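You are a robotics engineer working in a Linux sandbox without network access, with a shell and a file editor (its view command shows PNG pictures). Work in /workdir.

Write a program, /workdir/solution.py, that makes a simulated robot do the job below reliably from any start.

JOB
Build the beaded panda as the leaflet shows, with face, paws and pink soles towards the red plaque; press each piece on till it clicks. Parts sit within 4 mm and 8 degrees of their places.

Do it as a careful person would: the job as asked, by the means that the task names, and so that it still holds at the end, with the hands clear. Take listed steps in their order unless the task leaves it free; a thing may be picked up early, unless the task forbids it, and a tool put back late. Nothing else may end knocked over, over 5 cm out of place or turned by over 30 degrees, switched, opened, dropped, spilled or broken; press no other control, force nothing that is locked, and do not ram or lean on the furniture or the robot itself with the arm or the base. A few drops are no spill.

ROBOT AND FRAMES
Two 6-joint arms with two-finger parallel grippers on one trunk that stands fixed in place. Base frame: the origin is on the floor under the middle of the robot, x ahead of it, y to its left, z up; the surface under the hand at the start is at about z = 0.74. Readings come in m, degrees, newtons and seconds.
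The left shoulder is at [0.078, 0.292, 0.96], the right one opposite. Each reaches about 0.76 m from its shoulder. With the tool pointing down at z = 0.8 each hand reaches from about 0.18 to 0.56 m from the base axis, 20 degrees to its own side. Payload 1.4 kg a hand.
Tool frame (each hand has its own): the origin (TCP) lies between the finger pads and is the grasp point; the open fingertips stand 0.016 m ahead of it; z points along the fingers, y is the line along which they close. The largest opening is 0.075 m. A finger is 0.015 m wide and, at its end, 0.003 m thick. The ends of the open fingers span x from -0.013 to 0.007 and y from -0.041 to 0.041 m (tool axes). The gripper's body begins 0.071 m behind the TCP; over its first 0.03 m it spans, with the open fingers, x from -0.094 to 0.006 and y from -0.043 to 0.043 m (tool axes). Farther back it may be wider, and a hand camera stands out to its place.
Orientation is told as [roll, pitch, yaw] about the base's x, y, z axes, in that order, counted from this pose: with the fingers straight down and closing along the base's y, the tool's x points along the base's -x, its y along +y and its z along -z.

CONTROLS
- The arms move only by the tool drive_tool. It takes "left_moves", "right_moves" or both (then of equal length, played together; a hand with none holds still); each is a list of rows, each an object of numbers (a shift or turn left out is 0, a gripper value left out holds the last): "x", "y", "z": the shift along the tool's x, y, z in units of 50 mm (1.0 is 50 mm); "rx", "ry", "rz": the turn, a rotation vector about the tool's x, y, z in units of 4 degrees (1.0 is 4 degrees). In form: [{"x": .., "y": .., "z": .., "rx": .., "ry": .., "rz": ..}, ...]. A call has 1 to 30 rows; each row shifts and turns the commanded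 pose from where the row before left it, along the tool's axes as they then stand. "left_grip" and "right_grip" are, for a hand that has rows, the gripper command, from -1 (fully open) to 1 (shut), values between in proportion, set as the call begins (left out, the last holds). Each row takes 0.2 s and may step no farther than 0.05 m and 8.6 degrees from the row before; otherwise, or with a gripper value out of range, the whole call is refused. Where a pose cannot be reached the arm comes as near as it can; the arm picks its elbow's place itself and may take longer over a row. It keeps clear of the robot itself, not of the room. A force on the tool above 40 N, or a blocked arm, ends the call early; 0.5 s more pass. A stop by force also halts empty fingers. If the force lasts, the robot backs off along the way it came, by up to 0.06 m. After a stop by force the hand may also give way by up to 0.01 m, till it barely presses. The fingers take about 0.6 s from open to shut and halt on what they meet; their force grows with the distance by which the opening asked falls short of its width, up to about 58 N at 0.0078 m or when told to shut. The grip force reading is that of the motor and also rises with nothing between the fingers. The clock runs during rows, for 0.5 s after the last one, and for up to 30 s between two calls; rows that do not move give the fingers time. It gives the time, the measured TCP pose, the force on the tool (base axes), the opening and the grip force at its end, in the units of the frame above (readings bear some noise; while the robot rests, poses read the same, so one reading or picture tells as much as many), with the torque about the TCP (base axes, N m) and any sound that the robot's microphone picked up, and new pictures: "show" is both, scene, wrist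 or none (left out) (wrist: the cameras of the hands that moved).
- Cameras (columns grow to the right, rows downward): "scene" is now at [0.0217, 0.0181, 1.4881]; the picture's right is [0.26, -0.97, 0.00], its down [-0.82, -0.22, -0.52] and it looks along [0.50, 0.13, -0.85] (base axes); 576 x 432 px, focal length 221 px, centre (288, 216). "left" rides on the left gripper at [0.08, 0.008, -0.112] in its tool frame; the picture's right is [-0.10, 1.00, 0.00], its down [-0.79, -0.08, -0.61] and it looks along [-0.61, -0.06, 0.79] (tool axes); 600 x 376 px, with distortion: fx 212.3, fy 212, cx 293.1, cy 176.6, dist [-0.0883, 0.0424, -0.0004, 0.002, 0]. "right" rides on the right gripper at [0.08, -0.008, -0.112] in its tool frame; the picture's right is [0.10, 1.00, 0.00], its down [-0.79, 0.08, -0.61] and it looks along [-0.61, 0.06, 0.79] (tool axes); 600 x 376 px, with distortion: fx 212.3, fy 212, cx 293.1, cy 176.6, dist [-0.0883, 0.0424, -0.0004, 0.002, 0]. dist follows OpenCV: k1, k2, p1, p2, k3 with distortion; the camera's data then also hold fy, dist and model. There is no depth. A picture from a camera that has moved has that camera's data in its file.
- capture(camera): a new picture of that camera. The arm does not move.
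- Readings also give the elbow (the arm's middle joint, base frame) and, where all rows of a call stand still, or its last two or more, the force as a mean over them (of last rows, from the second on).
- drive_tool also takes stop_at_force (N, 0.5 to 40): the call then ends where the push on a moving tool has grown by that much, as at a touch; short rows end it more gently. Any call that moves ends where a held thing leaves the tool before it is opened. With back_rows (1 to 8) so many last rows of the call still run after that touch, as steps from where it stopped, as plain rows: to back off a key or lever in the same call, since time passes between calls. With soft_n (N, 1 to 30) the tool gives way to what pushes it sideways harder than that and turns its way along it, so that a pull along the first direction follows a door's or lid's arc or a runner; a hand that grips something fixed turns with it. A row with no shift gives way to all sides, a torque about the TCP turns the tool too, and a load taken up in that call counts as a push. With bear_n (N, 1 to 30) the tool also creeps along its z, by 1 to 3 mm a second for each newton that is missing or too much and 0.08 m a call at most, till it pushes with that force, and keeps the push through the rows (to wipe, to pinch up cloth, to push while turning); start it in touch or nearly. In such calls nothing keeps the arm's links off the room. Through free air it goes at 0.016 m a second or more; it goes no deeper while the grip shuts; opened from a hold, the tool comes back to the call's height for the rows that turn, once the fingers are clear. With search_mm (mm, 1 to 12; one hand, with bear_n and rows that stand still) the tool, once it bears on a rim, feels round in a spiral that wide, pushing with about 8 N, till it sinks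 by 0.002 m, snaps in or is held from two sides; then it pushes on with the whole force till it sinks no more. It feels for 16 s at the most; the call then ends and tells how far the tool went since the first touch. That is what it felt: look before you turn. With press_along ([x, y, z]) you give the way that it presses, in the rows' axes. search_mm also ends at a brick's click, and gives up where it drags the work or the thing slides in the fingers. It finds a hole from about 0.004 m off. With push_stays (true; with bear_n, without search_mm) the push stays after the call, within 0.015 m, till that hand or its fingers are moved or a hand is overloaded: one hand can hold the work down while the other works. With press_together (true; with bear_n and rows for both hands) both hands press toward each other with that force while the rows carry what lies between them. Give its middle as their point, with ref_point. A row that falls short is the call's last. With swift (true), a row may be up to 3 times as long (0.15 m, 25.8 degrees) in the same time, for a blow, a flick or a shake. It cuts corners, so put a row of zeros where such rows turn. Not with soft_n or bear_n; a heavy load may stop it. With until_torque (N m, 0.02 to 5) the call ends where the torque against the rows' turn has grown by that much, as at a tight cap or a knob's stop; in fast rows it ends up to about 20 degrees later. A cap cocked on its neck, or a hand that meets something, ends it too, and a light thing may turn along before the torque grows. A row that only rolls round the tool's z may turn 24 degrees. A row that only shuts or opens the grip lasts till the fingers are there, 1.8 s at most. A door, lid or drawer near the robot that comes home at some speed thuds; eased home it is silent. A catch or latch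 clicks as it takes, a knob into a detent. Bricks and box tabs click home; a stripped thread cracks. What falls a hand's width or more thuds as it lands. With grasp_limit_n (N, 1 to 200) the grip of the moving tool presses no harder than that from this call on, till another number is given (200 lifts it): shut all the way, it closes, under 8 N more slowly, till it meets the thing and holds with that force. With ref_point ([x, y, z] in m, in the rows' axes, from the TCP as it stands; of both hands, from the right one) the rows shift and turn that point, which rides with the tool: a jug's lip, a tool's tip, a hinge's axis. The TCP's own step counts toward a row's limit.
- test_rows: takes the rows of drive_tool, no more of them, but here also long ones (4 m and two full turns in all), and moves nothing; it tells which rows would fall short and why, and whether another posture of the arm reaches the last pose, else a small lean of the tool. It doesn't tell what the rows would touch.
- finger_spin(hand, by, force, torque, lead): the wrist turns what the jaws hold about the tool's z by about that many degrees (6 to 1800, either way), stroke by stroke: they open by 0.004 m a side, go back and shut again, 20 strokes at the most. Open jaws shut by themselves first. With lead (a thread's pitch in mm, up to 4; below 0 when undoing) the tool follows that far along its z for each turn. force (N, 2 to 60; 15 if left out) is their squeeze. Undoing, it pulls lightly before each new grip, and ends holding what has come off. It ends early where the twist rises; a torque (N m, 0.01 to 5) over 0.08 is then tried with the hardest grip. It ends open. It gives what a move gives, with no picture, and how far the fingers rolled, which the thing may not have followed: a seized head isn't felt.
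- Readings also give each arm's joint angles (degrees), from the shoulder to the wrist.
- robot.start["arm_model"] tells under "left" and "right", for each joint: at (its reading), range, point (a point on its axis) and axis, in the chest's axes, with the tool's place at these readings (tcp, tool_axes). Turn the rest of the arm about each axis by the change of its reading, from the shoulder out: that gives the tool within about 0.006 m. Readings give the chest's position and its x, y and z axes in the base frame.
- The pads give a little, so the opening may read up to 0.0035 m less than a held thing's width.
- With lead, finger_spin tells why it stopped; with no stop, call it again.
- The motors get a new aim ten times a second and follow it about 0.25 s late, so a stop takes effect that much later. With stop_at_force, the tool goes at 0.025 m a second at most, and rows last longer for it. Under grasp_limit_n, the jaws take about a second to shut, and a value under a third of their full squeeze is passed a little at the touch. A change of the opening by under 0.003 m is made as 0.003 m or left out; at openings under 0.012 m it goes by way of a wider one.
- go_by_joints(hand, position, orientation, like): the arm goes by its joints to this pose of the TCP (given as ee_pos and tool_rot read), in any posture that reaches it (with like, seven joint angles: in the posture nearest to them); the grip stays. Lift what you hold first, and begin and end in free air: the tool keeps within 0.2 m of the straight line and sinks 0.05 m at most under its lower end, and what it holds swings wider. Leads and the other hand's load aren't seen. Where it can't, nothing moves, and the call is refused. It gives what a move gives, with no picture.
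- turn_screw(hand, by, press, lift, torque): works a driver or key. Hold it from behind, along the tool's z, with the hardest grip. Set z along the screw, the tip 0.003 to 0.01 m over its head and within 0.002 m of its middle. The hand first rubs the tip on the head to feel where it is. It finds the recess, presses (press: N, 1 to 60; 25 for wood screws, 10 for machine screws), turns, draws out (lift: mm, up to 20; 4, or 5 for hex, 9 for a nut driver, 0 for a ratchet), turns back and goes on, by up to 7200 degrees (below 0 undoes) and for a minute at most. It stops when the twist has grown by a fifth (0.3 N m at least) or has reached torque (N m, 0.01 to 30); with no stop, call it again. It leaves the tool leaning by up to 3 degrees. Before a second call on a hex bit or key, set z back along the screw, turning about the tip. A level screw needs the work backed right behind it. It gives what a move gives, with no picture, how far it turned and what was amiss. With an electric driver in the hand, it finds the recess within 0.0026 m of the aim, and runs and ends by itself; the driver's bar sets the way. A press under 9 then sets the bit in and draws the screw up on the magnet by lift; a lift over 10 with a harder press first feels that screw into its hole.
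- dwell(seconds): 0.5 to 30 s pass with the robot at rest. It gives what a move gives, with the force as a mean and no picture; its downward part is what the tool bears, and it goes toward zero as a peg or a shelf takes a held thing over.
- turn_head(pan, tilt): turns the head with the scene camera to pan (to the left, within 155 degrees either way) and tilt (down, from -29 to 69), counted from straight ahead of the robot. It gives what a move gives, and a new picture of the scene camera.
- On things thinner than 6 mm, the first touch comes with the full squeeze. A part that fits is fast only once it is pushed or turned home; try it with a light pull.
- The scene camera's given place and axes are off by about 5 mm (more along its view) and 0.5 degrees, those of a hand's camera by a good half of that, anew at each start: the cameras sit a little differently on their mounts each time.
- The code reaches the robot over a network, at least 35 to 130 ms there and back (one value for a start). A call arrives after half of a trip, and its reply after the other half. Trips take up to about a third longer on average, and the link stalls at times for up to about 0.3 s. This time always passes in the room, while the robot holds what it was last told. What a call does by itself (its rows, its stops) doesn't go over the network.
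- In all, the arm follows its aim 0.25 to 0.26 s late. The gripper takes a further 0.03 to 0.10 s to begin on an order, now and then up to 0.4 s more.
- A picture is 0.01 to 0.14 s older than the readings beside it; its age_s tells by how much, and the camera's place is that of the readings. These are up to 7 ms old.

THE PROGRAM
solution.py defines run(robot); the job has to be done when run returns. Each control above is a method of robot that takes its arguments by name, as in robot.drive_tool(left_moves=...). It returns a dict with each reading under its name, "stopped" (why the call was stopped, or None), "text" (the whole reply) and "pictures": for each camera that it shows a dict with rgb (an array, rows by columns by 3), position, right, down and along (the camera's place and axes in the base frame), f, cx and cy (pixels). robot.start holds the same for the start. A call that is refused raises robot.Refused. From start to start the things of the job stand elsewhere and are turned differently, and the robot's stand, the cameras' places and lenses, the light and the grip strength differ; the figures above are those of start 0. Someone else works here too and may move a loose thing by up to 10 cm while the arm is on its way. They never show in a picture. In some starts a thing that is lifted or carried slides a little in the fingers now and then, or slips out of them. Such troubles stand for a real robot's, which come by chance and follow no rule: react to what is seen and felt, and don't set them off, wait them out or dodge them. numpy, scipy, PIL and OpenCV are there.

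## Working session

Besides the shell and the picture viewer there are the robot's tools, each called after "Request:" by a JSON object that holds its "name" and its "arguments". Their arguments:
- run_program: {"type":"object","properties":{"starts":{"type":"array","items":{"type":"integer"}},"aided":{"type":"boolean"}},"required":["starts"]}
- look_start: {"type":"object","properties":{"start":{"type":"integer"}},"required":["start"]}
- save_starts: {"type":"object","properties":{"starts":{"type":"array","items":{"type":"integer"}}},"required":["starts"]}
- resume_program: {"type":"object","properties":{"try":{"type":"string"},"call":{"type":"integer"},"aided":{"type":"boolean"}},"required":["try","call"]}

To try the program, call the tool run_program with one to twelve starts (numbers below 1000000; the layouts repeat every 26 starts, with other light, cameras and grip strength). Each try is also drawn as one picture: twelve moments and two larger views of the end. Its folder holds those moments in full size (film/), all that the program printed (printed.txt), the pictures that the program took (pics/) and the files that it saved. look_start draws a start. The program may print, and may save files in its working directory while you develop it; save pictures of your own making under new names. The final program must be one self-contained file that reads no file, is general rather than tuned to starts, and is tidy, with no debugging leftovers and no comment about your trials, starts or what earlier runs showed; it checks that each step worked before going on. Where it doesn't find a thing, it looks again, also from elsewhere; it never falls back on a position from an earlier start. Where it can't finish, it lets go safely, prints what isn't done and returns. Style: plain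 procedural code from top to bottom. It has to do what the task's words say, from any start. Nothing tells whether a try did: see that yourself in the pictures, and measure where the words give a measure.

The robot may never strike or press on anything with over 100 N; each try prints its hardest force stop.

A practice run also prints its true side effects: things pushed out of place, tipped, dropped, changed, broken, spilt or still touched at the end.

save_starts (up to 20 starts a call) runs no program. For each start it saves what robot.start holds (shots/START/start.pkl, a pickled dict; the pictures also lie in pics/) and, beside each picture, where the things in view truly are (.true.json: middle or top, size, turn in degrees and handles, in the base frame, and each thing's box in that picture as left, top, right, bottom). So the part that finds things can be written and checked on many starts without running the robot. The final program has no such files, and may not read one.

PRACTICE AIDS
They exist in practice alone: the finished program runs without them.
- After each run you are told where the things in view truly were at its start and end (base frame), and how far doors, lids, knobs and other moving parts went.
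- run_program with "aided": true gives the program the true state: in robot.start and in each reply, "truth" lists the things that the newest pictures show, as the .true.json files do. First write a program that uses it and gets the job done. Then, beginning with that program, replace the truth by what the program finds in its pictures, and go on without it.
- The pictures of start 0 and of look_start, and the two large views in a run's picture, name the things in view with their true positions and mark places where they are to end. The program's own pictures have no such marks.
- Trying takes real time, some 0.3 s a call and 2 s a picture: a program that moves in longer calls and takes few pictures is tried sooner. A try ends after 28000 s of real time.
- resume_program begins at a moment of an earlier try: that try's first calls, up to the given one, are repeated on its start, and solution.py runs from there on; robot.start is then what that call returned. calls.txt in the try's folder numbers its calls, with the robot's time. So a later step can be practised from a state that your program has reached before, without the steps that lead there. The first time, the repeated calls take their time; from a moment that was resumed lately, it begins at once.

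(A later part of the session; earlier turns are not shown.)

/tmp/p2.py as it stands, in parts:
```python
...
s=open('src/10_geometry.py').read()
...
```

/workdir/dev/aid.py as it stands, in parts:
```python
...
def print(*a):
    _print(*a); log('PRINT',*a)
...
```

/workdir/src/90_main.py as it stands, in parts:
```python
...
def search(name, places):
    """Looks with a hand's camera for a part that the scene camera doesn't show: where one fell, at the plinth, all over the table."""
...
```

Request:
{"name": "run_program", "arguments": {"starts": [1001,1002,1003,1004,1005,1006,1007,1008,1009,1010,1011,1012]}}

```text
start 1001: the program ran to its end; ended at 1593 s after 1034 calls; force stops 0; side effects: none; picture: runs/035_start1001/film.png
truly, at the start (base frame, m): panda plinth middle [0.59, 0.099, 0.757], turned -175.0 degrees; panda body middle [0.405, 0.197, 0.769], turned -140.0 degrees; panda shoulder yoke middle [0.305, 0.13, 0.753], turned -167.0 degrees; panda head middle [0.446, 0.1, 0.765], turned -85.0 degrees; panda ear middle [0.579, -0.197, 0.749], turned -111.0 degrees; panda foot middle [0.524, -0.064, 0.751], turned -74.0 degrees; panda ear middle [0.45, -0.192, 0.749], turned 42.0 degrees; panda foot middle [0.42, -0.14, 0.751], turned -41.0 degrees; panda tail middle [0.556, 0.266, 0.749], turned -91.0 degrees; bamboo stalk middle [0.613, -0.128, 0.808], turned -81.0 degrees; bamboo sprig middle [0.366, -0.04, 0.753], turned -160.0 degrees
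truly, at the end (base frame, m): panda plinth middle [0.533, -0.005, 0.757], turned -180.0 degrees; panda body middle [0.546, -0.007, 0.791], turned 101.0 degrees; panda shoulder yoke middle [0.545, 0.001, 0.826], turned -179.0 degrees; panda head middle [0.546, -0.004, 0.857], turned 179.0 degrees; panda ear middle [0.563, -0.007, 0.883], turned 171.0 degrees; panda foot middle [0.567, 0.032, 0.773], turned -178.0 degrees; panda ear middle [0.53, -0.007, 0.884], turned 177.0 degrees; panda foot middle [0.523, 0.032, 0.773], turned 180.0 degrees; bamboo stalk middle [0.483, 0.007, 0.824], turned 15.0 degrees; bamboo sprig middle [0.487, 0.001, 0.891], turned -59.0 degrees
the ear has been moved
The panda is built.

start 1002: the program ran to its end; ended at 1156 s after 745 calls; force stops 0; side effects: none; picture: runs/035_start1002/film.png
truly, at the start (base frame, m): panda plinth middle [0.452, 0.019, 0.757], turned -135.0 degrees; panda body middle [0.536, 0.284, 0.769], turned 81.0 degrees; panda shoulder yoke middle [0.359, -0.261, 0.753], turned -1.0 degrees; panda head middle [0.424, 0.272, 0.765], turned -53.0 degrees; panda ear middle [0.626, 0.149, 0.749], turned -80.0 degrees; panda foot middle [0.249, -0.034, 0.751], turned 17.0 degrees; panda ear middle [0.595, -0.013, 0.749], turned 63.0 degrees; panda foot middle [0.329, -0.11, 0.751], turned -140.0 degrees; panda tail middle [0.521, -0.121, 0.749], turned -135.0 degrees; bamboo stalk middle [0.408, -0.171, 0.808], turned -71.0 degrees; bamboo sprig middle [0.299, 0.032, 0.753], turned -80.0 degrees; stalk holder middle [0.408, -0.171, 0.755], turned -71.0 degrees
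truly, at the end (base frame, m): panda plinth middle [0.44, 0.021, 0.757], turned -135.0 degrees; panda body middle [0.45, 0.028, 0.791], turned -54.0 degrees; panda shoulder yoke middle [0.444, 0.034, 0.826], turned -135.0 degrees; panda head middle [0.449, 0.03, 0.857], turned -136.0 degrees; panda ear middle [0.439, 0.017, 0.884], turned 159.0 degrees; panda foot middle [0.407, 0.04, 0.773], turned -137.0 degrees; panda ear middle [0.463, 0.04, 0.883], turned 3.0 degrees; panda foot middle [0.438, 0.071, 0.773], turned -135.0 degrees; panda tail middle [0.479, -0.001, 0.771], turned 90.0 degrees; bamboo stalk middle [0.396, -0.006, 0.824], turned 135.0 degrees; bamboo sprig middle [0.392, -0.011, 0.891], turned -134.0 degrees; stalk holder middle [0.407, -0.171, 0.755], turned -71.0 degrees
The panda is built.

start 1003: the program ran to its end; ended at 1263 s after 824 calls; force stops 0; side effects: none; picture: runs/035_start1003/film.png
truly, at the start (base frame, m): panda plinth middle [0.53, 0.176, 0.757], turned -58.0 degrees; panda body middle [0.664, 0.29, 0.769], turned -83.0 degrees; panda shoulder yoke middle [0.471, -0.081, 0.753], turned 103.0 degrees; panda head middle [0.375, 0.324, 0.765], turned 113.0 degrees; panda ear middle [0.407, 0.073, 0.749], turned 165.0 degrees; panda foot middle [0.365, 0.219, 0.751], turned -88.0 degrees; panda ear middle [0.415, 0.019, 0.749], turned -50.0 degrees; panda foot middle [0.614, 0.391, 0.751], turned -48.0 degrees; panda tail middle [0.582, 0.05, 0.749], turned 99.0 degrees; bamboo stalk middle [0.56, -0.092, 0.808], turned -103.0 degrees; bamboo sprig middle [0.407, -0.171, 0.753], turned 132.0 degrees
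truly, at the end (base frame, m): panda plinth middle [0.527, 0.176, 0.757], turned -59.0 degrees; panda body middle [0.522, 0.188, 0.791], turned -142.0 degrees; panda shoulder yoke middle [0.515, 0.183, 0.826], turned -60.0 degrees; panda head middle [0.52, 0.186, 0.857], turned -60.0 degrees; panda ear middle [0.515, 0.202, 0.883], turned 104.0 degrees; panda foot middle [0.5, 0.149, 0.773], turned -60.0 degrees; panda ear middle [0.531, 0.174, 0.883], turned -111.0 degrees; panda foot middle [0.478, 0.187, 0.773], turned -62.0 degrees; bamboo stalk middle [0.542, 0.127, 0.824], turned -16.0 degrees; bamboo sprig middle [0.535, 0.127, 0.891], turned -180.0 degrees
the body is not where it seemed to be
The panda is built.

start 1004: the program ran to its end; ended at 1345 s after 901 calls; force stops 0; side effects: none; picture: runs/035_start1004/film.png
truly, at the start (base frame, m): panda plinth middle [0.445, 0.01, 0.757], turned -13.0 degrees; panda body middle [0.608, -0.042, 0.769], turned 153.0 degrees; panda shoulder yoke middle [0.351, -0.12, 0.753], turned -173.0 degrees; panda head middle [0.507, -0.161, 0.765], turned 72.0 degrees; panda ear middle [0.454, -0.271, 0.749], turned -119.0 degrees; panda foot middle [0.57, 0.189, 0.751], turned 130.0 degrees; panda ear middle [0.644, -0.142, 0.749], turned -103.0 degrees; panda foot middle [0.431, 0.225, 0.751], turned -143.0 degrees; panda tail middle [0.454, 0.169, 0.749], turned 67.0 degrees; bamboo stalk middle [0.332, -0.222, 0.808], turned -69.0 degrees; bamboo sprig middle [0.583, -0.295, 0.753], turned 37.0 degrees; stalk holder middle [0.332, -0.222, 0.755], turned -69.0 degrees; sample sign middle [0.665, 0.298, 0.757], turned -84.0 degrees
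truly, at the end (base frame, m): panda plinth middle [0.441, 0.013, 0.757], turned -13.0 degrees; panda body middle [0.429, 0.018, 0.791], turned 139.0 degrees; panda shoulder yoke middle [0.427, 0.009, 0.826], turned -13.0 degrees; panda head middle [0.429, 0.015, 0.857], turned -14.0 degrees; panda ear middle [0.414, 0.022, 0.884], turned -131.0 degrees; panda foot middle [0.399, -0.015, 0.773], turned -14.0 degrees; panda ear middle [0.446, 0.014, 0.883], turned -116.0 degrees; panda foot middle [0.442, -0.025, 0.773], turned -16.0 degrees; panda tail middle [0.439, 0.057, 0.771], turned 52.0 degrees; bamboo stalk middle [0.487, -0.01, 0.824], turned -104.0 degrees; bamboo sprig middle [0.493, -0.012, 0.891], turned -13.0 degrees; stalk holder middle [0.331, -0.222, 0.755], turned -69.0 degrees
The panda is built.

start 1005: the program ran to its end; ended at 1176 s after 793 calls; force stops 0; side effects: none; picture: runs/035_start1005/film.png
truly, at the start (base frame, m): panda plinth middle [0.509, 0.159, 0.757], turned 3.0 degrees; panda body middle [0.281, 0.019, 0.769], turned 158.0 degrees; panda shoulder yoke middle [0.457, -0.009, 0.753], turned -23.0 degrees; panda head middle [0.586, 0.285, 0.765], turned 171.0 degrees; panda foot middle [0.287, 0.285, 0.751], turned -178.0 degrees; panda ear middle [0.421, -0.146, 0.749], turned 173.0 degrees; panda foot middle [0.371, -0.008, 0.751], turned -124.0 degrees; panda tail middle [0.374, 0.139, 0.749], turned 45.0 degrees; bamboo stalk middle [0.367, -0.078, 0.808], turned -115.0 degrees; bamboo sprig middle [0.587, -0.035, 0.753], turned 72.0 degrees; stalk holder middle [0.367, -0.078, 0.755], turned -115.0 degrees; sample sign middle [0.665, 0.348, 0.757], turned -84.0 degrees
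truly, at the end (base frame, m): panda plinth middle [0.525, 0.173, 0.757], turned 2.0 degrees; panda body middle [0.513, 0.174, 0.791], turned 161.0 degrees; panda shoulder yoke middle [0.513, 0.165, 0.826], turned 2.0 degrees; panda head middle [0.513, 0.171, 0.857], turned -1.0 degrees; panda ear middle [0.53, 0.174, 0.883], turned -154.0 degrees; panda foot middle [0.536, 0.136, 0.773], turned 1.0 degrees; panda ear middle [0.497, 0.174, 0.884], turned 175.0 degrees; panda foot middle [0.493, 0.134, 0.773], turned -1.0 degrees; bamboo stalk middle [0.575, 0.162, 0.824], turned -164.0 degrees; bamboo sprig middle [0.572, 0.168, 0.891], turned 122.0 degrees
the plinth is not where it seemed to be
The panda is built.

start 1006: the program ran to its end; ended at 1158 s after 756 calls; force stops 0; side effects: none; picture: runs/035_start1006/film.png
truly, at the start (base frame, m): panda plinth middle [0.475, 0.261, 0.757], turned 25.0 degrees; panda body middle [0.451, 0.39, 0.769], turned 176.0 degrees; panda shoulder yoke middle [0.274, 0.096, 0.753], turned -82.0 degrees; panda head middle [0.269, 0.2, 0.765], turned -170.0 degrees; panda ear middle [0.531, 0.102, 0.749], turned 150.0 degrees; panda foot middle [0.337, 0.248, 0.751], turned 20.0 degrees; panda ear middle [0.449, -0.098, 0.749], turned 109.0 degrees; panda foot middle [0.389, 0.438, 0.751], turned -176.0 degrees; panda tail middle [0.337, 0.138, 0.749], turned -121.0 degrees; bamboo stalk middle [0.409, 0.08, 0.808], turned -65.0 degrees; bamboo sprig middle [0.203, 0.016, 0.753], turned 6.0 degrees; stalk holder middle [0.409, 0.08, 0.755], turned -65.0 degrees; leaflet middle [0.718, 0.165, 0.873], turned -96.0 degrees; sample sign middle [0.615, 0.498, 0.757], turned -84.0 degrees
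truly, at the end (base frame, m): panda plinth middle [0.475, 0.261, 0.757], turned 25.0 degrees; panda body middle [0.463, 0.258, 0.791], turned -159.0 degrees; panda shoulder yoke middle [0.467, 0.25, 0.826], turned 26.0 degrees; panda head middle [0.465, 0.255, 0.857], turned 26.0 degrees; panda ear middle [0.479, 0.265, 0.883], turned 175.0 degrees; panda foot middle [0.46, 0.213, 0.773], turned 27.0 degrees; panda ear middle [0.449, 0.251, 0.884], turned 135.0 degrees; panda foot middle [0.5, 0.232, 0.773], turned 24.0 degrees; panda tail middle [0.446, 0.294, 0.771], turned -96.0 degrees; bamboo stalk middle [0.525, 0.272, 0.824], turned -64.0 degrees; bamboo sprig middle [0.525, 0.265, 0.891], turned -94.0 degrees
the foot has been moved
The panda is built.

start 1007: the program ran to its end; ended at 1042 s after 715 calls; force stops 0; side effects: none; picture: runs/035_start1007/film.png
truly, at the start (base frame, m): panda plinth middle [0.404, 0.217, 0.757], turned -87.0 degrees; panda body middle [0.547, 0.267, 0.769], turned -173.0 degrees; panda shoulder yoke middle [0.308, 0.042, 0.753], turned -77.0 degrees; panda head middle [0.509, 0.04, 0.765], turned -91.0 degrees; panda ear middle [0.285, 0.137, 0.749], turned -115.0 degrees; panda foot middle [0.474, 0.36, 0.751], turned -109.0 degrees; panda ear middle [0.437, 0.002, 0.749], turned 41.0 degrees; panda foot middle [0.367, 0.108, 0.751], turned 108.0 degrees; panda tail middle [0.518, 0.137, 0.749], turned -89.0 degrees; bamboo stalk middle [0.43, -0.092, 0.808], turned -69.0 degrees; bamboo sprig middle [0.217, 0.067, 0.753], turned -166.0 degrees; stalk holder middle [0.43, -0.092, 0.755], turned -69.0 degrees; sample sign middle [0.615, 0.448, 0.757], turned -84.0 degrees
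truly, at the end (base frame, m): panda plinth middle [0.402, 0.217, 0.757], turned -87.0 degrees; panda body middle [0.403, 0.229, 0.791], turned 101.0 degrees; panda shoulder yoke middle [0.394, 0.229, 0.826], turned -87.0 degrees; panda head middle [0.4, 0.229, 0.857], turned -87.0 degrees; panda ear middle [0.402, 0.245, 0.884], turned 159.0 degrees; panda foot middle [0.365, 0.205, 0.773], turned -88.0 degrees; panda ear middle [0.404, 0.212, 0.883], turned -45.0 degrees; panda foot middle [0.363, 0.249, 0.773], turned -88.0 degrees; panda tail middle [0.444, 0.232, 0.771], turned -160.0 degrees; bamboo stalk middle [0.392, 0.167, 0.824], turned 78.0 degrees; bamboo sprig middle [0.398, 0.171, 0.891], turned 33.0 degrees
The panda is built.

start 1008: the program ran to its end; ended at 1237 s after 836 calls; force stops 0; side effects: none; picture: runs/035_start1008/film.png
truly, at the start (base frame, m): panda plinth middle [0.379, 0.159, 0.757], turned 170.0 degrees; panda body middle [0.406, 0.297, 0.769], turned -123.0 degrees; panda shoulder yoke middle [0.226, 0.197, 0.753], turned -69.0 degrees; panda head middle [0.25, 0.282, 0.765], turned -4.0 degrees; panda ear middle [0.486, 0.29, 0.749], turned 155.0 degrees; panda foot middle [0.26, 0.058, 0.751], turned 162.0 degrees; panda ear middle [0.507, -0.061, 0.749], turned -26.0 degrees; panda foot middle [0.521, 0.069, 0.751], turned -149.0 degrees; panda tail middle [0.494, 0.231, 0.749], turned 167.0 degrees; bamboo stalk middle [0.463, -0.154, 0.808], turned -107.0 degrees; bamboo sprig middle [0.381, -0.005, 0.753], turned 74.0 degrees; stalk holder middle [0.463, -0.154, 0.755], turned -107.0 degrees; sample sign middle [0.615, 0.398, 0.757], turned -84.0 degrees; leaflet middle [0.677,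 0.041, 0.873], turned -87.0 degrees
truly, at the end (base frame, m): panda plinth middle [0.375, 0.158, 0.757], turned 168.0 degrees; panda body middle [0.387, 0.154, 0.791], turned 45.0 degrees; panda shoulder yoke middle [0.388, 0.162, 0.826], turned 168.0 degrees; panda head middle [0.387, 0.157, 0.857], turned 167.0 degrees; panda ear middle [0.37, 0.158, 0.883], turned -81.0 degrees; panda ear middle [0.402, 0.15, 0.884], turned 83.0 degrees; panda foot middle [0.373, 0.197, 0.773], turned 169.0 degrees; panda tail middle [0.378, 0.114, 0.771], turned -24.0 degrees; bamboo stalk middle [0.329, 0.18, 0.824], turned -12.0 degrees; bamboo sprig middle [0.322, 0.182, 0.891], turned 169.0 degrees
the head is not where it seemed to be
The panda is built.

start 1009: the program ran to its end; ended at 1729 s after 1178 calls; force stops 0; side effects: none; picture: runs/035_start1009/film.png
truly, at the start (base frame, m): panda plinth middle [0.5, 0.091, 0.757], turned -16.0 degrees; panda body middle [0.576, 0.297, 0.769], turned -126.0 degrees; panda shoulder yoke middle [0.437, -0.238, 0.753], turned 148.0 degrees; panda head middle [0.347, 0.049, 0.765], turned -166.0 degrees; panda ear middle [0.626, 0.106, 0.749], turned -120.0 degrees; panda foot middle [0.408, 0.227, 0.751], turned 78.0 degrees; panda ear middle [0.39, -0.143, 0.749], turned -54.0 degrees; panda foot middle [0.6, 0.196, 0.751], turned 93.0 degrees; panda tail middle [0.494, -0.16, 0.749], turned 31.0 degrees; bamboo stalk middle [0.626, -0.113, 0.808], turned -67.0 degrees; bamboo sprig middle [0.457, -0.092, 0.753], turned -171.0 degrees; stalk holder middle [0.626, -0.113, 0.755], turned -67.0 degrees
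truly, at the end (base frame, m): panda plinth middle [0.498, 0.09, 0.757], turned -17.0 degrees; panda body middle [0.487, 0.095, 0.791], turned -144.0 degrees; panda shoulder yoke middle [0.485, 0.087, 0.826], turned -15.0 degrees; panda head middle [0.486, 0.093, 0.857], turned -20.0 degrees; panda ear middle [0.471, 0.101, 0.883], turned -137.0 degrees; panda foot middle [0.496, 0.051, 0.773], turned -19.0 degrees; panda ear middle [0.502, 0.09, 0.884], turned -71.0 degrees; panda foot middle [0.454, 0.064, 0.773], turned -17.0 degrees; panda tail middle [0.499, 0.134, 0.771], turned 1.0 degrees; bamboo stalk middle [0.542, 0.063, 0.824], turned -62.0 degrees; bamboo sprig middle [0.54, 0.07, 0.891], turned 104.0 degrees
stopped in row 5 (left hand): the held thing left the tool; the commanded pose is now the measured one
stopped in row 12 (right hand): the arm was blocked; the commanded pose is now the measured one
the yoke has slid in the fingers
a pose is out of reach
a move fell short
The panda is built.

start 1010: the program ran to its end; ended at 1574 s after 1034 calls; force stops 0; side effects: none; picture: runs/035_start1010/film.png
truly, at the start (base frame, m): panda plinth middle [0.347, 0.135, 0.757], turned 96.0 degrees; panda body middle [0.615, 0.366, 0.769], turned -18.0 degrees; panda shoulder yoke middle [0.436, -0.05, 0.753], turned 177.0 degrees; panda head middle [0.571, 0.161, 0.765], turned 124.0 degrees; panda ear middle [0.477, -0.114, 0.749], turned 78.0 degrees; panda foot middle [0.467, 0.024, 0.751], turned 59.0 degrees; panda ear middle [0.644, 0.125, 0.749], turned 74.0 degrees; panda foot middle [0.574, -0.236, 0.751], turned -38.0 degrees; panda tail middle [0.47, 0.146, 0.749], turned -86.0 degrees; bamboo stalk middle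 [0.52, -0.039, 0.808], turned -80.0 degrees; bamboo sprig middle [0.604, 0.049, 0.753], turned 86.0 degrees; stalk holder middle [0.52, -0.039, 0.755], turned -80.0 degrees
truly, at the end (base frame, m): panda plinth middle [0.358, 0.15, 0.757], turned 84.0 degrees; panda body middle [0.355, 0.138, 0.791], turned 51.0 degrees; panda shoulder yoke middle [0.364, 0.138, 0.826], turned 84.0 degrees; panda head middle [0.358, 0.138, 0.857], turned 80.0 degrees; panda ear middle [0.352, 0.122, 0.883], turned 161.0 degrees; panda foot middle [0.396, 0.156, 0.773], turned 81.0 degrees; panda ear middle [0.358, 0.155, 0.883], turned 39.0 degrees; panda foot middle [0.392, 0.113, 0.773], turned 86.0 degrees; panda tail middle [0.315, 0.143, 0.771], turned -1.0 degrees; bamboo stalk middle [0.375, 0.199, 0.824], turned -6.0 degrees; bamboo sprig middle [0.376, 0.206, 0.891], turned 83.0 degrees
the yoke has slipped from the fingers
The panda is built.

start 1011: the program ran to its end; ended at 1223 s after 805 calls; force stops 0; side effects: none; picture: runs/035_start1011/film.png
truly, at the start (base frame, m): panda plinth middle [0.479, 0.185, 0.757], turned -165.0 degrees; panda body middle [0.334, 0.085, 0.769], turned -42.0 degrees; panda shoulder yoke middle [0.326, -0.118, 0.753], turned -77.0 degrees; panda head middle [0.358, 0.426, 0.765], turned -128.0 degrees; panda ear middle [0.254, 0.117, 0.749], turned 54.0 degrees; panda foot middle [0.426, 0.021, 0.751], turned -151.0 degrees; panda ear middle [0.516, 0.063, 0.749], turned 39.0 degrees; panda foot middle [0.43, -0.068, 0.751], turned -70.0 degrees; panda tail middle [0.613, 0.166, 0.749], turned -49.0 degrees; bamboo stalk middle [0.518, -0.068, 0.808], turned -125.0 degrees; bamboo sprig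 middle [0.505, -0.19, 0.753], turned -138.0 degrees; stalk holder middle [0.518, -0.068, 0.755], turned -125.0 degrees
truly, at the end (base frame, m): panda plinth middle [0.478, 0.185, 0.757], turned -165.0 degrees; panda body middle [0.491, 0.186, 0.791], turned 152.0 degrees; panda shoulder yoke middle [0.488, 0.195, 0.826], turned -165.0 degrees; panda head middle [0.49, 0.189, 0.857], turned -166.0 degrees; panda ear middle [0.475, 0.182, 0.884], turned -158.0 degrees; panda foot middle [0.459, 0.218, 0.773], turned -166.0 degrees; panda ear middle [0.507, 0.19, 0.883], turned -156.0 degrees; panda tail middle [0.501, 0.147, 0.771], turned 85.0 degrees; bamboo stalk middle [0.427, 0.183, 0.824], turned -14.0 degrees; bamboo sprig middle [0.432, 0.179, 0.891], turned -44.0 degrees
the tail has been moved
The panda is built.

start 1012: the program ran to its end; ended at 1652 s after 1096 calls; force stops 0; side effects: none; picture: runs/035_start1012/film.png
truly, at the start (base frame, m): panda plinth middle [0.559, 0.094, 0.757], turned -33.0 degrees; panda body middle [0.29, 0.125, 0.769], turned -2.0 degrees; panda shoulder yoke middle [0.458, -0.301, 0.753], turned 103.0 degrees; panda head middle [0.555, 0.29, 0.765], turned -119.0 degrees; panda ear middle [0.397, 0.074, 0.749], turned 78.0 degrees; panda foot middle [0.32, 0.208, 0.751], turned 39.0 degrees; panda ear middle [0.374, 0.018, 0.749], turned -156.0 degrees; panda foot middle [0.412, 0.251, 0.751], turned 166.0 degrees; panda tail middle [0.623, -0.096, 0.749], turned 16.0 degrees; bamboo stalk middle [0.422, -0.101, 0.808], turned -65.0 degrees; bamboo sprig middle [0.536, -0.201, 0.753], turned -25.0 degrees; stalk holder middle [0.422, -0.101, 0.755], turned -65.0 degrees
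truly, at the end (base frame, m): panda plinth middle [0.544, 0.098, 0.757], turned -33.0 degrees; panda body middle [0.535, 0.106, 0.791], turned -35.0 degrees; panda shoulder yoke middle [0.531, 0.099, 0.826], turned -32.0 degrees; panda head middle [0.534, 0.104, 0.857], turned -33.0 degrees; panda ear middle [0.55, 0.097, 0.883], turned 44.0 degrees; panda foot middle [0.496, 0.085, 0.773], turned -37.0 degrees; panda ear middle [0.522, 0.115, 0.884], turned 171.0 degrees; panda foot middle [0.533, 0.061, 0.773], turned -35.0 degrees; panda tail middle [0.557, 0.14, 0.771], turned -3.0 degrees; bamboo stalk middle [0.58, 0.061, 0.824], turned -123.0 degrees; bamboo sprig middle [0.586, 0.057, 0.891], turned -33.0 degrees
stopped in row 7 (left hand): the held thing left the tool; the commanded pose is now the measured one
The panda is built.
```

```bash
cd /workdir; ls runs/035_start1009 runs/035_start1009/film; cat runs/035_start1009/printed.txt; cat src/*.py | cmp - solution.py && echo same; tail -5 runs/035_start1009/calls.txt
```

```text
runs/035_start1009:
calls.txt
film
film.png
pics
printed.txt
solution.py

runs/035_start1009/film:
00_0s.png
01_67s.png
02_146s.png
03_275s.png
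04_477s.png
05_647s.png
06_787s.png
07_1053s.png
08_1333s.png
09_1529s.png
10_1633s.png
11_1729s.png
stopped in row 5 (left hand): the held thing left the tool; the commanded pose is now the measured one
stopped in row 12 (right hand): the arm was blocked; the commanded pose is now the measured one
the yoke has slid in the fingers
a pose is out of reach
a move fell short
The panda is built.
same
1174 1720.9 s drive_tool
1175 1720.9 s test_rows
1176 1727.5 s drive_tool
1177 1728.5 s drive_tool
1178 1728.5 s capture
```

View /workdir/runs/035_start1009/film.png

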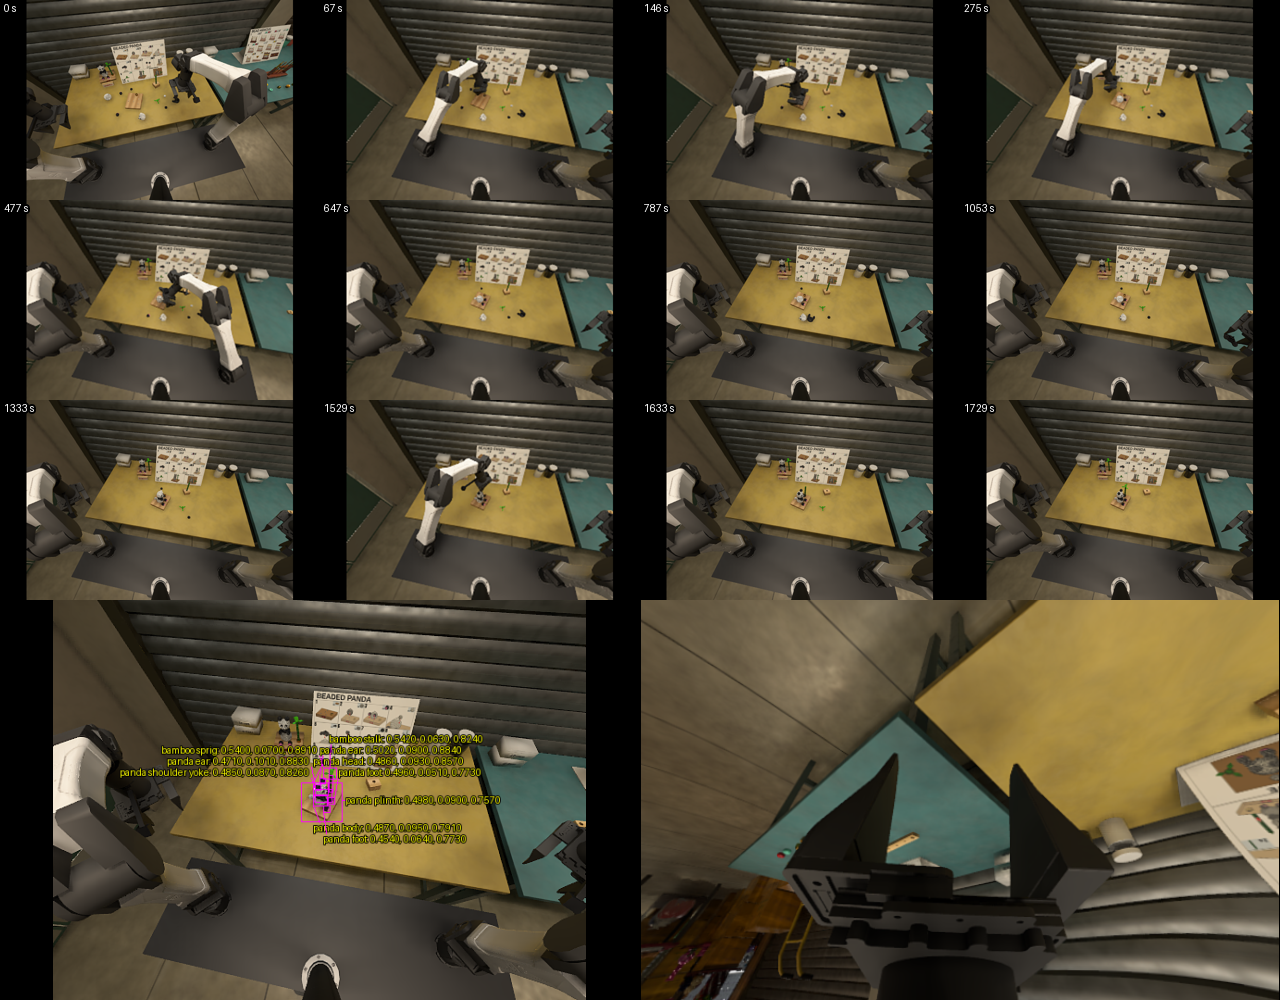

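```bash
cd /workdir; cat > dev/judge.py <<'EOF'
import re,sys,numpy as np
# expected middles in the plinth's frame (mm), and whether the turn counts (period)
WANT={'body':([(-12,2,791)],0),'yoke':([(-12,-6.5,826)],360),'head':([(-12,-0.3,857)],360),'ear':([(-29,2,883.5),(5,2,883.5)],0),'foot':([(-34,-38,773),(10,-38,773)],360),
      'tail':([(-12,44,771)],0),'stalk':([(50,-13,824)],0),'sprig':([(50,-13,891)],120)}
for line in open(sys.argv[1]):
    if not line.strip(): continue
    start,rest=line.split(':',1)
    T=[(n,np.array([float(x),float(y),float(z)])*1e3,float(a)) for n,x,y,z,a in re.findall(r'(\w+) middle \[(\S+), (\S+), (\S+)\], turned (\S+)',rest)]
    _,P,A=T[0]; c,s=np.cos(np.radians(A)),np.sin(np.radians(A)); worst=(0,'');turn=(0,'');cnt={}
    for n,p,a in T[1:]:
        if n not in WANT: continue
        if n=='sprig': p=p-6.5*np.array([np.cos(np.radians(a)),np.sin(np.radians(a)),0])
        d=p-P; q=np.array([c*d[0]+s*d[1],-s*d[0]+c*d[1],p[2]]); e=min(np.linalg.norm(q-w) for w in WANT[n][0]); per=WANT[n][1]
        worst=max(worst,(e,n)); cnt[n]=cnt.get(n,0)+1
        if per: turn=max(turn,(abs((a-A+per/2)%per-per/2),n))
    print(start,'worst %.1f mm (%s), %.0f deg (%s)'%(*worst,*turn),'not listed:',[n for n in WANT if cnt.get(n,0)<len(WANT[n][0])])
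EOF
cat > dev/ends035.txt <<'EOF'
1001: plinth middle [0.533, -0.005, 0.757], turned -180.0 ; body middle [0.546, -0.007, 0.791], turned 101.0 ; yoke middle [0.545, 0.001, 0.826], turned -179.0 ; head middle [0.546, -0.004, 0.857], turned 179.0 ; ear middle [0.563, -0.007, 0.883], turned 171.0 ; foot middle [0.567, 0.032, 0.773], turned -178.0 ; ear middle [0.53, -0.007, 0.884], turned 177.0 ; foot middle [0.523, 0.032, 0.773], turned 180.0 ; stalk middle [0.483, 0.007, 0.824], turned 15.0 ; sprig middle [0.487, 0.001, 0.891], turned -59.0
1002: plinth middle [0.44, 0.021, 0.757], turned -135.0 ; body middle [0.45, 0.028, 0.791], turned -54.0 ; yoke middle [0.444, 0.034, 0.826], turned -135.0 ; head middle [0.449, 0.03, 0.857], turned -136.0 ; ear middle [0.439, 0.017, 0.884], turned 159.0 ; foot middle [0.407, 0.04, 0.773], turned -137.0 ; ear middle [0.463, 0.04, 0.883], turned 3.0 ; foot middle [0.438, 0.071, 0.773], turned -135.0 ; tail middle [0.479, -0.001, 0.771], turned 90.0 ; stalk middle [0.396, -0.006, 0.824], turned 135.0 ; sprig middle [0.392, -0.011, 0.891], turned -134.0
1003: plinth middle [0.527, 0.176, 0.757], turned -59.0 ; body middle [0.522, 0.188, 0.791], turned -142.0 ; yoke middle [0.515, 0.183, 0.826], turned -60.0 ; head middle [0.52, 0.186, 0.857], turned -60.0 ; ear middle [0.515, 0.202, 0.883], turned 104.0 ; foot middle [0.5, 0.149, 0.773], turned -60.0 ; ear middle [0.531, 0.174, 0.883], turned -111.0 ; foot middle [0.478, 0.187, 0.773], turned -62.0 ; stalk middle [0.542, 0.127, 0.824], turned -16.0 ; sprig middle [0.535, 0.127, 0.891], turned -180.0
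1004: plinth middle [0.441, 0.013, 0.757], turned -13.0 ; body middle [0.429, 0.018, 0.791], turned 139.0 ; yoke middle [0.427, 0.009, 0.826], turned -13.0 ; head middle [0.429, 0.015, 0.857], turned -14.0 ; ear middle [0.414, 0.022, 0.884], turned -131.0 ; foot middle [0.399, -0.015, 0.773], turned -14.0 ; ear middle [0.446, 0.014, 0.883], turned -116.0 ; foot middle [0.442, -0.025, 0.773], turned -16.0 ; tail middle [0.439, 0.057, 0.771], turned 52.0 ; stalk middle [0.487, -0.01, 0.824], turned -104.0 ; sprig middle [0.493, -0.012, 0.891], turned -13.0
1005: plinth middle [0.525, 0.173, 0.757], turned 2.0 ; body middle [0.513, 0.174, 0.791], turned 161.0 ; yoke middle [0.513, 0.165, 0.826], turned 2.0 ; head middle [0.513, 0.171, 0.857], turned -1.0 ; ear middle [0.53, 0.174, 0.883], turned -154.0 ; foot middle [0.536, 0.136, 0.773], turned 1.0 ; ear middle [0.497, 0.174, 0.884], turned 175.0 ; foot middle [0.493, 0.134, 0.773], turned -1.0 ; stalk middle [0.575, 0.162, 0.824], turned -164.0 ; sprig middle [0.572, 0.168, 0.891], turned 122.0
1006: plinth middle [0.475, 0.261, 0.757], turned 25.0 ; body middle [0.463, 0.258, 0.791], turned -159.0 ; yoke middle [0.467, 0.25, 0.826], turned 26.0 ; head middle [0.465, 0.255, 0.857], turned 26.0 ; ear middle [0.479, 0.265, 0.883], turned 175.0 ; foot middle [0.46, 0.213, 0.773], turned 27.0 ; ear middle [0.449, 0.251, 0.884], turned 135.0 ; foot middle [0.5, 0.232, 0.773], turned 24.0 ; tail middle [0.446, 0.294, 0.771], turned -96.0 ; stalk middle [0.525, 0.272, 0.824], turned -64.0 ; sprig middle [0.525, 0.265, 0.891], turned -94.0
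1007: plinth middle [0.402, 0.217, 0.757], turned -87.0 ; body middle [0.403, 0.229, 0.791], turned 101.0 ; yoke middle [0.394, 0.229, 0.826], turned -87.0 ; head middle [0.4, 0.229, 0.857], turned -87.0 ; ear middle [0.402, 0.245, 0.884], turned 159.0 ; foot middle [0.365, 0.205, 0.773], turned -88.0 ; ear middle [0.404, 0.212, 0.883], turned -45.0 ; foot middle [0.363, 0.249, 0.773], turned -88.0 ; tail middle [0.444, 0.232, 0.771], turned -160.0 ; stalk middle [0.392, 0.167, 0.824], turned 78.0 ; sprig middle [0.398, 0.171, 0.891], turned 33.0
1008: plinth middle [0.375, 0.158, 0.757], turned 168.0 ; body middle [0.387, 0.154, 0.791], turned 45.0 ; yoke middle [0.388, 0.162, 0.826], turned 168.0 ; head middle [0.387, 0.157, 0.857], turned 167.0 ; ear middle [0.37, 0.158, 0.883], turned -81.0 ; ear middle [0.402, 0.15, 0.884], turned 83.0 ; foot middle [0.373, 0.197, 0.773], turned 169.0 ; tail middle [0.378, 0.114, 0.771], turned -24.0 ; stalk middle [0.329, 0.18, 0.824], turned -12.0 ; sprig middle [0.322, 0.182, 0.891], turned 169.0
1009: plinth middle [0.498, 0.09, 0.757], turned -17.0 ; body middle [0.487, 0.095, 0.791], turned -144.0 ; yoke middle [0.485, 0.087, 0.826], turned -15.0 ; head middle [0.486, 0.093, 0.857], turned -20.0 ; ear middle [0.471, 0.101, 0.883], turned -137.0 ; foot middle [0.496, 0.051, 0.773], turned -19.0 ; ear middle [0.502, 0.09, 0.884], turned -71.0 ; foot middle [0.454, 0.064, 0.773], turned -17.0 ; tail middle [0.499, 0.134, 0.771], turned 1.0 ; stalk middle [0.542, 0.063, 0.824], turned -62.0 ; sprig middle [0.54, 0.07, 0.891], turned 104.0
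1010: plinth middle [0.358, 0.15, 0.757], turned 84.0 ; body middle [0.355, 0.138, 0.791], turned 51.0 ; yoke middle [0.364, 0.138, 0.826], turned 84.0 ; head middle [0.358, 0.138, 0.857], turned 80.0 ; ear middle [0.352, 0.122, 0.883], turned 161.0 ; foot middle [0.396, 0.156, 0.773], turned 81.0 ; ear middle [0.358, 0.155, 0.883], turned 39.0 ; foot middle [0.392, 0.113, 0.773], turned 86.0 ; tail middle [0.315, 0.143, 0.771], turned -1.0 ; stalk middle [0.375, 0.199, 0.824], turned -6.0 ; sprig middle [0.376, 0.206, 0.891], turned 83.0
1011: plinth middle [0.478, 0.185, 0.757], turned -165.0 ; body middle [0.491, 0.186, 0.791], turned 152.0 ; yoke middle [0.488, 0.195, 0.826], turned -165.0 ; head middle [0.49, 0.189, 0.857], turned -166.0 ; ear middle [0.475, 0.182, 0.884], turned -158.0 ; foot middle [0.459, 0.218, 0.773], turned -166.0 ; ear middle [0.507, 0.19, 0.883], turned -156.0 ; tail middle [0.501, 0.147, 0.771], turned 85.0 ; stalk middle [0.427, 0.183, 0.824], turned -14.0 ; sprig middle [0.432, 0.179, 0.891], turned -44.0
1012: plinth middle [0.544, 0.098, 0.757], turned -33.0 ; body middle [0.535, 0.106, 0.791], turned -35.0 ; yoke middle [0.531, 0.099, 0.826], turned -32.0 ; head middle [0.534, 0.104, 0.857], turned -33.0 ; ear middle [0.55, 0.097, 0.883], turned 44.0 ; foot middle [0.496, 0.085, 0.773], turned -37.0 ; ear middle [0.522, 0.115, 0.884], turned 171.0 ; foot middle [0.533, 0.061, 0.773], turned -35.0 ; tail middle [0.557, 0.14, 0.771], turned -3.0 ; stalk middle [0.58, 0.061, 0.824], turned -123.0 ; sprig middle [0.586, 0.057, 0.891], turned -33.0
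EOF
python dev/judge.py dev/ends035.txt; grep -n "go_by_joints\|capture" runs/035_start1009/calls.txt | tr '\n' ';' | cut -c1-1500; ls runs/035_start1009/pics | grep png | tr '\n' ' ' | cut -c1-3000
```

```text
1001 worst 2.1 mm (ear), 2 deg (foot) not listed: ['tail']
1002 worst 1.6 mm (sprig), 2 deg (foot) not listed: []
1003 worst 1.8 mm (foot), 3 deg (foot) not listed: ['tail']
1004 worst 1.6 mm (tail), 3 deg (foot) not listed: []
1005 worst 1.3 mm (head), 3 deg (head) not listed: ['tail']
1006 worst 1.9 mm (tail), 2 deg (foot) not listed: []
1007 worst 1.5 mm (tail), 1 deg (foot) not listed: []
1008 worst 1.6 mm (tail), 1 deg (sprig) not listed: ['foot']
1009 worst 1.6 mm (tail), 3 deg (head) not listed: []
1010 worst 2.0 mm (tail), 4 deg (head) not listed: []
1011 worst 1.7 mm (stalk), 1 deg (sprig) not listed: ['foot']
1012 worst 1.8 mm (sprig), 4 deg (foot) not listed: []
1:1 1.0 s go_by_joints;2:2 2.4 s go_by_joints;4:4 3.8 s capture;31:31 50.6 s capture;32:32 53.1 s capture;92:92 135.7 s capture;160:160 234.9 s capture;167:167 257.7 s capture;252:252 374.9 s capture;281:281 426.5 s capture;282:282 429.3 s capture;368:368 551.6 s capture;439:439 648.2 s capture;492:492 728.1 s capture;530:530 777.7 s go_by_joints;534:534 786.7 s capture;617:617 903.5 s go_by_joints;622:622 918.5 s capture;701:701 1052.9 s capture;836:836 1241.0 s go_by_joints;840:840 1249.5 s capture;895:895 1333.2 s capture;986:986 1452.1 s capture;1048:1048 1548.6 s capture;1111:1111 1633.0 s capture;1178:1178 1728.5 s capture;
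000_left.png 000_right.png 000_scene.png 003_scene.png 004_scene.png 005_left.png 009_left.png 013_left.png 014_left.png 018_left.png 021_left.png 025_left.png 029_left.png 032_left.png 037_scene.png 038_scene.png 042_left.png 045_left.png 049_left.png 053_left.png 057_left.png 061_left.png 071_left.png 073_left.png 074_left.png 078_left.png 082_left.png 083_left.png 1000_left.png 1001_left.png 1012_left.png 1022_left.png 1023_left.png 1041_scene.png 1044_left.png 1047_left.png 1051_left.png 1054_left.png 1055_left.png 1058_left.png 1059_left.png 1062_left.png 1065_left.png 1070_left.png 1076_left.png 1078_left.png 1082_left.png 1084_left.png 1104_scene.png 1108_right.png 1109_right.png 110_scene.png 1112_right.png 1113_right.png 1116_right.png 1119_right.png 1122_right.png 1126_right.png 1127_right.png 1135_right.png 1137_right.png 1140_right.png 1143_right.png 1144_right.png 114_left.png 1168_scene.png 1171_left.png 1172_left.png 1175_left.png 1176_left.png 1179_left.png 117_left.png 1182_left.png 1185_left.png 1188_left.png 1191_left.png 1195_left.png 1203_left.png 1205_left.png 1209_left.png 1210_left.png 1213_left.png 121_left.png 1236_scene.png 125_left.png 128_left.png 131_left.png 135_left.png 138_left.png 144_left.png 150_left.png 153_left.png 156_left.png 163_left.png 187_scene.png 190_left.png 195_scene.png 198_left.png 203_left.png 206_left.png 207_left.png 210_left.png 211_left.png 212_left.png 215_left.png 217_left.png 220_left.png 223_left.png 226_left.png 230_left.png 233_left.png 236_left.png 239_left.png 243_left.png 246_left.png 249_left.png 254_left.png 263_left.png 265_left.png 266_left.png 286_scene.png 287_right.png 291_right.png 294_right.png 298_right.png 299_right.png 302_right.png 305_right.png 306_right.png 309_right.png 312_right.png 317_scene.png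 318_scene.png 322_right.png 325_right.png 329_right.png 330_right.png 333_right.png 336_right.png 339_right.png 340_right.png 343_right.png 344_right.png 348_right.png 351_right.png 354_right.png 355_right.png 358_right.png 359_right.png 362_right.png 365_right.png 371_right.png 372_right.png 376_right.png 378_right.png 381_right.png 386_right.png 408_scene.png 411_left.png 414_left.png 417_left.png 420_left.png 421_left.png 425_left.png 428_left.png 429_left.png 432_left.png 437_left.png 445_left.png 447_left.png 452_left.png 458_left.png 482_scene.png 486_right.png 489_right.png 490_right.png 493_right.png 496_right.png 499_right.png 505_right.png 506_right.png 514_right.png 516_right.png 537_scene.png 540_left.png 543_left.png 546_left.png 549_left.png 550_left.png 553_left.png 556_left.png 561_left.png 569_left.png 571_left.png 572_left.png 573_left.png 580_scene.png 584_right.png 585_right.png 588_right.png 591_right.png 594_right.png 598_right.png 601_right.png 604_right.png 608_right.png 609_right.png 612_right.png 615_right.png 618_right.png 619_right.png 622_right.png 627_right.png 628_right.png 636_right.png 638_right.png 642_right.png 643_right.png 646_right.png 6
```

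```bash
cd /workdir; cat runs/035_start1001/pics/$(ls runs/035_start1001/pics | grep left.json | head -1) | cut -c1-600; echo; sed -n 596,624p runs/035_start1009/calls.txt | tr '\n' ';'; echo; ls runs/035_start1009/pics | grep png | sort -n | awk -F_ '$1>=640 && $1<=760' | tr '\n' ' '
cat > dev/hidden.py <<'EOF'
import cv2,json,glob,re,sys,numpy as np
ends={l.split(':')[0]:[float(v) for v in re.search(r'plinth middle \[(\S+), (\S+), (\S+)\], turned (\S+)',l).groups()] for l in open(sys.argv[2]) if l.strip()}
rows=[]
for a in sys.argv[3:]:
    start,part=a.split(':'); x,y,_,A=ends[start]; c,s=np.cos(np.radians(A)),np.sin(np.radians(A)); R=np.array([[c,-s,0],[s,c,0],[0,0,1]])
    p=R@np.array({'tail':(-12,44,31),'foot':(-12,-38,33)}[part])*1e-3+[x,y,0.74]; out=R@np.array([0,1 if part=='tail' else -1,0])
    fs=sorted([f for f in glob.glob('runs/%s_start%s/pics/*.json'%(sys.argv[1],start)) if 'scene' not in f],key=lambda f:int(f.split('/')[-1].split('_')[0]))
    C=[]
    for f in fs[len(fs)*45//100:]:
        j=json.load(open(f)); d=p-j['position']; q=np.array([d@j['right'],d@j['down'],d@j['along']])
        if q[2]<0.05: continue
        u,v=j['cx']+j['f']*q[0]/q[2],j['cy']+j['f']*q[1]/q[2]
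        if 60<u<540 and 30<v<200: C.append((-d@out/np.linalg.norm(d)-2*np.linalg.norm(d),f,u,v,j['f']*0.07/q[2]))
    ims=[]
    for _,f,u,v,r in sorted(C,reverse=True)[:5]:
        im=cv2.resize(cv2.getRectSubPix(cv2.imread(f[:-5]+'.png'),(int(2*r),int(2*r)),(u,v)),(250,250),interpolation=cv2.INTER_CUBIC)
        im=(255*(im/255.)**0.7).astype(np.uint8); cv2.putText(im,'%s %s %s'%(start,part,f.split('/')[-1][:-5]),(3,14),0,0.45,(255,0,0),1); ims.append(im)
    rows.append(np.hstack(ims+[np.zeros((250,250,3),np.uint8)]*(5-len(ims))))
cv2.imwrite('/tmp/hidden.png',np.vstack(rows))
EOF
python dev/hidden.py 035 dev/ends035.txt 1001:tail 1003:tail 1005:tail 1008:foot 1011:foot
```

```text
{"position": [0.2114, 0.1738, 1.1338], "right": [0.0979, 0.9952, -0.0015], "down": [0.7905, -0.0769, 0.6076], "along": [0.6046, -0.0607, -0.7942], "f": 212.3, "cx": 293.1, "cy": 176.6, "fy": 212.0, "dist": [-0.0883, 0.0424, -0.0004, 0.002, 0], "model": "radial", "age_s": 0.04}

596 878.2 s drive_tool;597 879.0 s drive_tool;598 879.7 s drive_tool;599 880.5 s drive_tool;600 881.4 s drive_tool;601 882.2 s drive_tool;602 883.1 s drive_tool;603 883.9 s drive_tool;604 884.8 s drive_tool;605 885.5 s drive_tool;606 886.3 s drive_tool;607 887.0 s drive_tool;608 887.8 s drive_tool;609 888.8 s drive_tool;610 889.5 s drive_tool;611 890.3 s drive_tool;612 891.9 s drive_tool;613 893.6 s drive_tool;614 896.4 s drive_tool;615 899.8 s drive_tool;616 902.7 s drive_tool;617 903.5 s go_by_joints;618 903.6 s test_rows;619 910.1 s drive_tool;620 916.7 s drive_tool;621 918.5 s drive_tool;622 918.5 s capture;623 921.0 s test_rows;624 927.6 s drive_tool;
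642_right.png 643_right.png 646_right.png 647_right.png 670_scene.png 689_right.png 690_right.png 693_right.png 696_right.png 700_right.png 703_right.png 706_right.png 709_right.png 712_right.png 713_right.png 716_right.png 719_right.png 722_right.png 726_right.png 732_right.png 740_right.png 742_right.png 745_right.png 746_right.png 751_scene.png 
```

View /tmp/hidden.png

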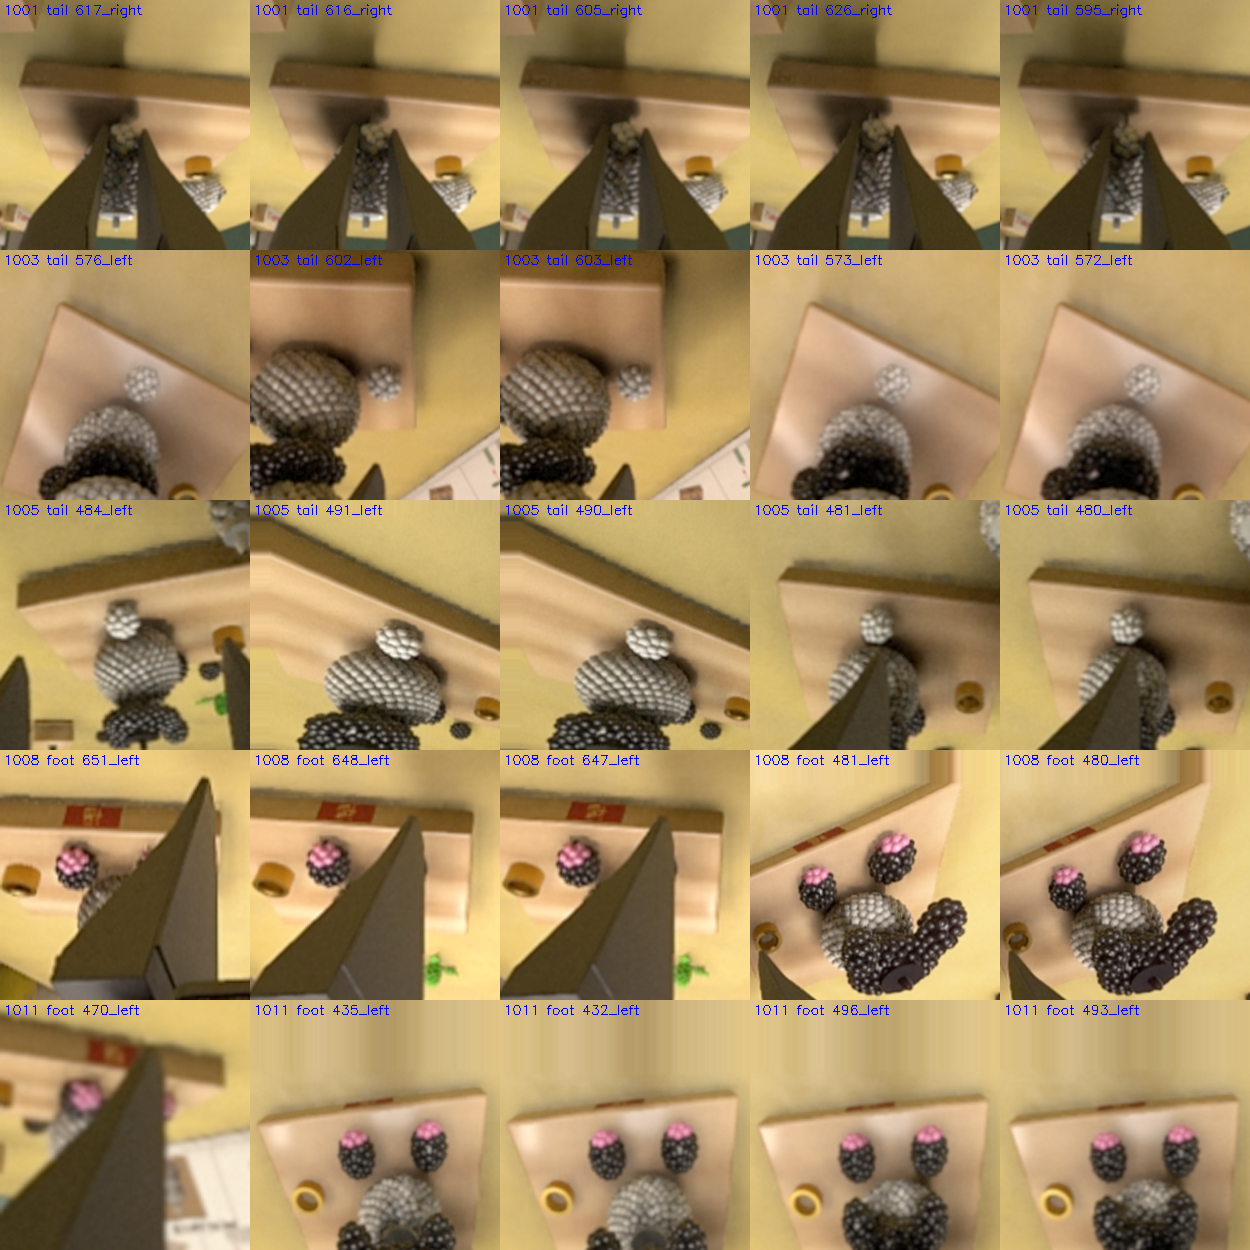

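```bash
cd /workdir; sed -i 's/fs\[len(fs)\*45\/\/100:\]/fs[len(fs)*int(__import__("os").environ.get("FROM",45))\/\/100:]/' dev/hidden.py; FROM=68 python dev/hidden.py 035 dev/ends035.txt 1001:tail; python - <<'EOF'
import cv2,numpy as np
top=cv2.imread('/tmp/hidden.png')
ims=[]
for n in ('642_right','647_right','689_right','746_right'):
    im=cv2.imread('/workdir/runs/035_start1009/pics/%s.png'%n); im=(255*(im/255.)**0.7).astype(np.uint8); cv2.putText(im,'1009 '+n,(3,14),0,0.5,(255,0,0),1); ims.append(cv2.resize(im,(625,392)))
cv2.imwrite('/tmp/hidden.png',np.vstack([top,np.hstack(ims[:2]),np.hstack(ims[2:])]))
EOF
```

```text
(no output)
```

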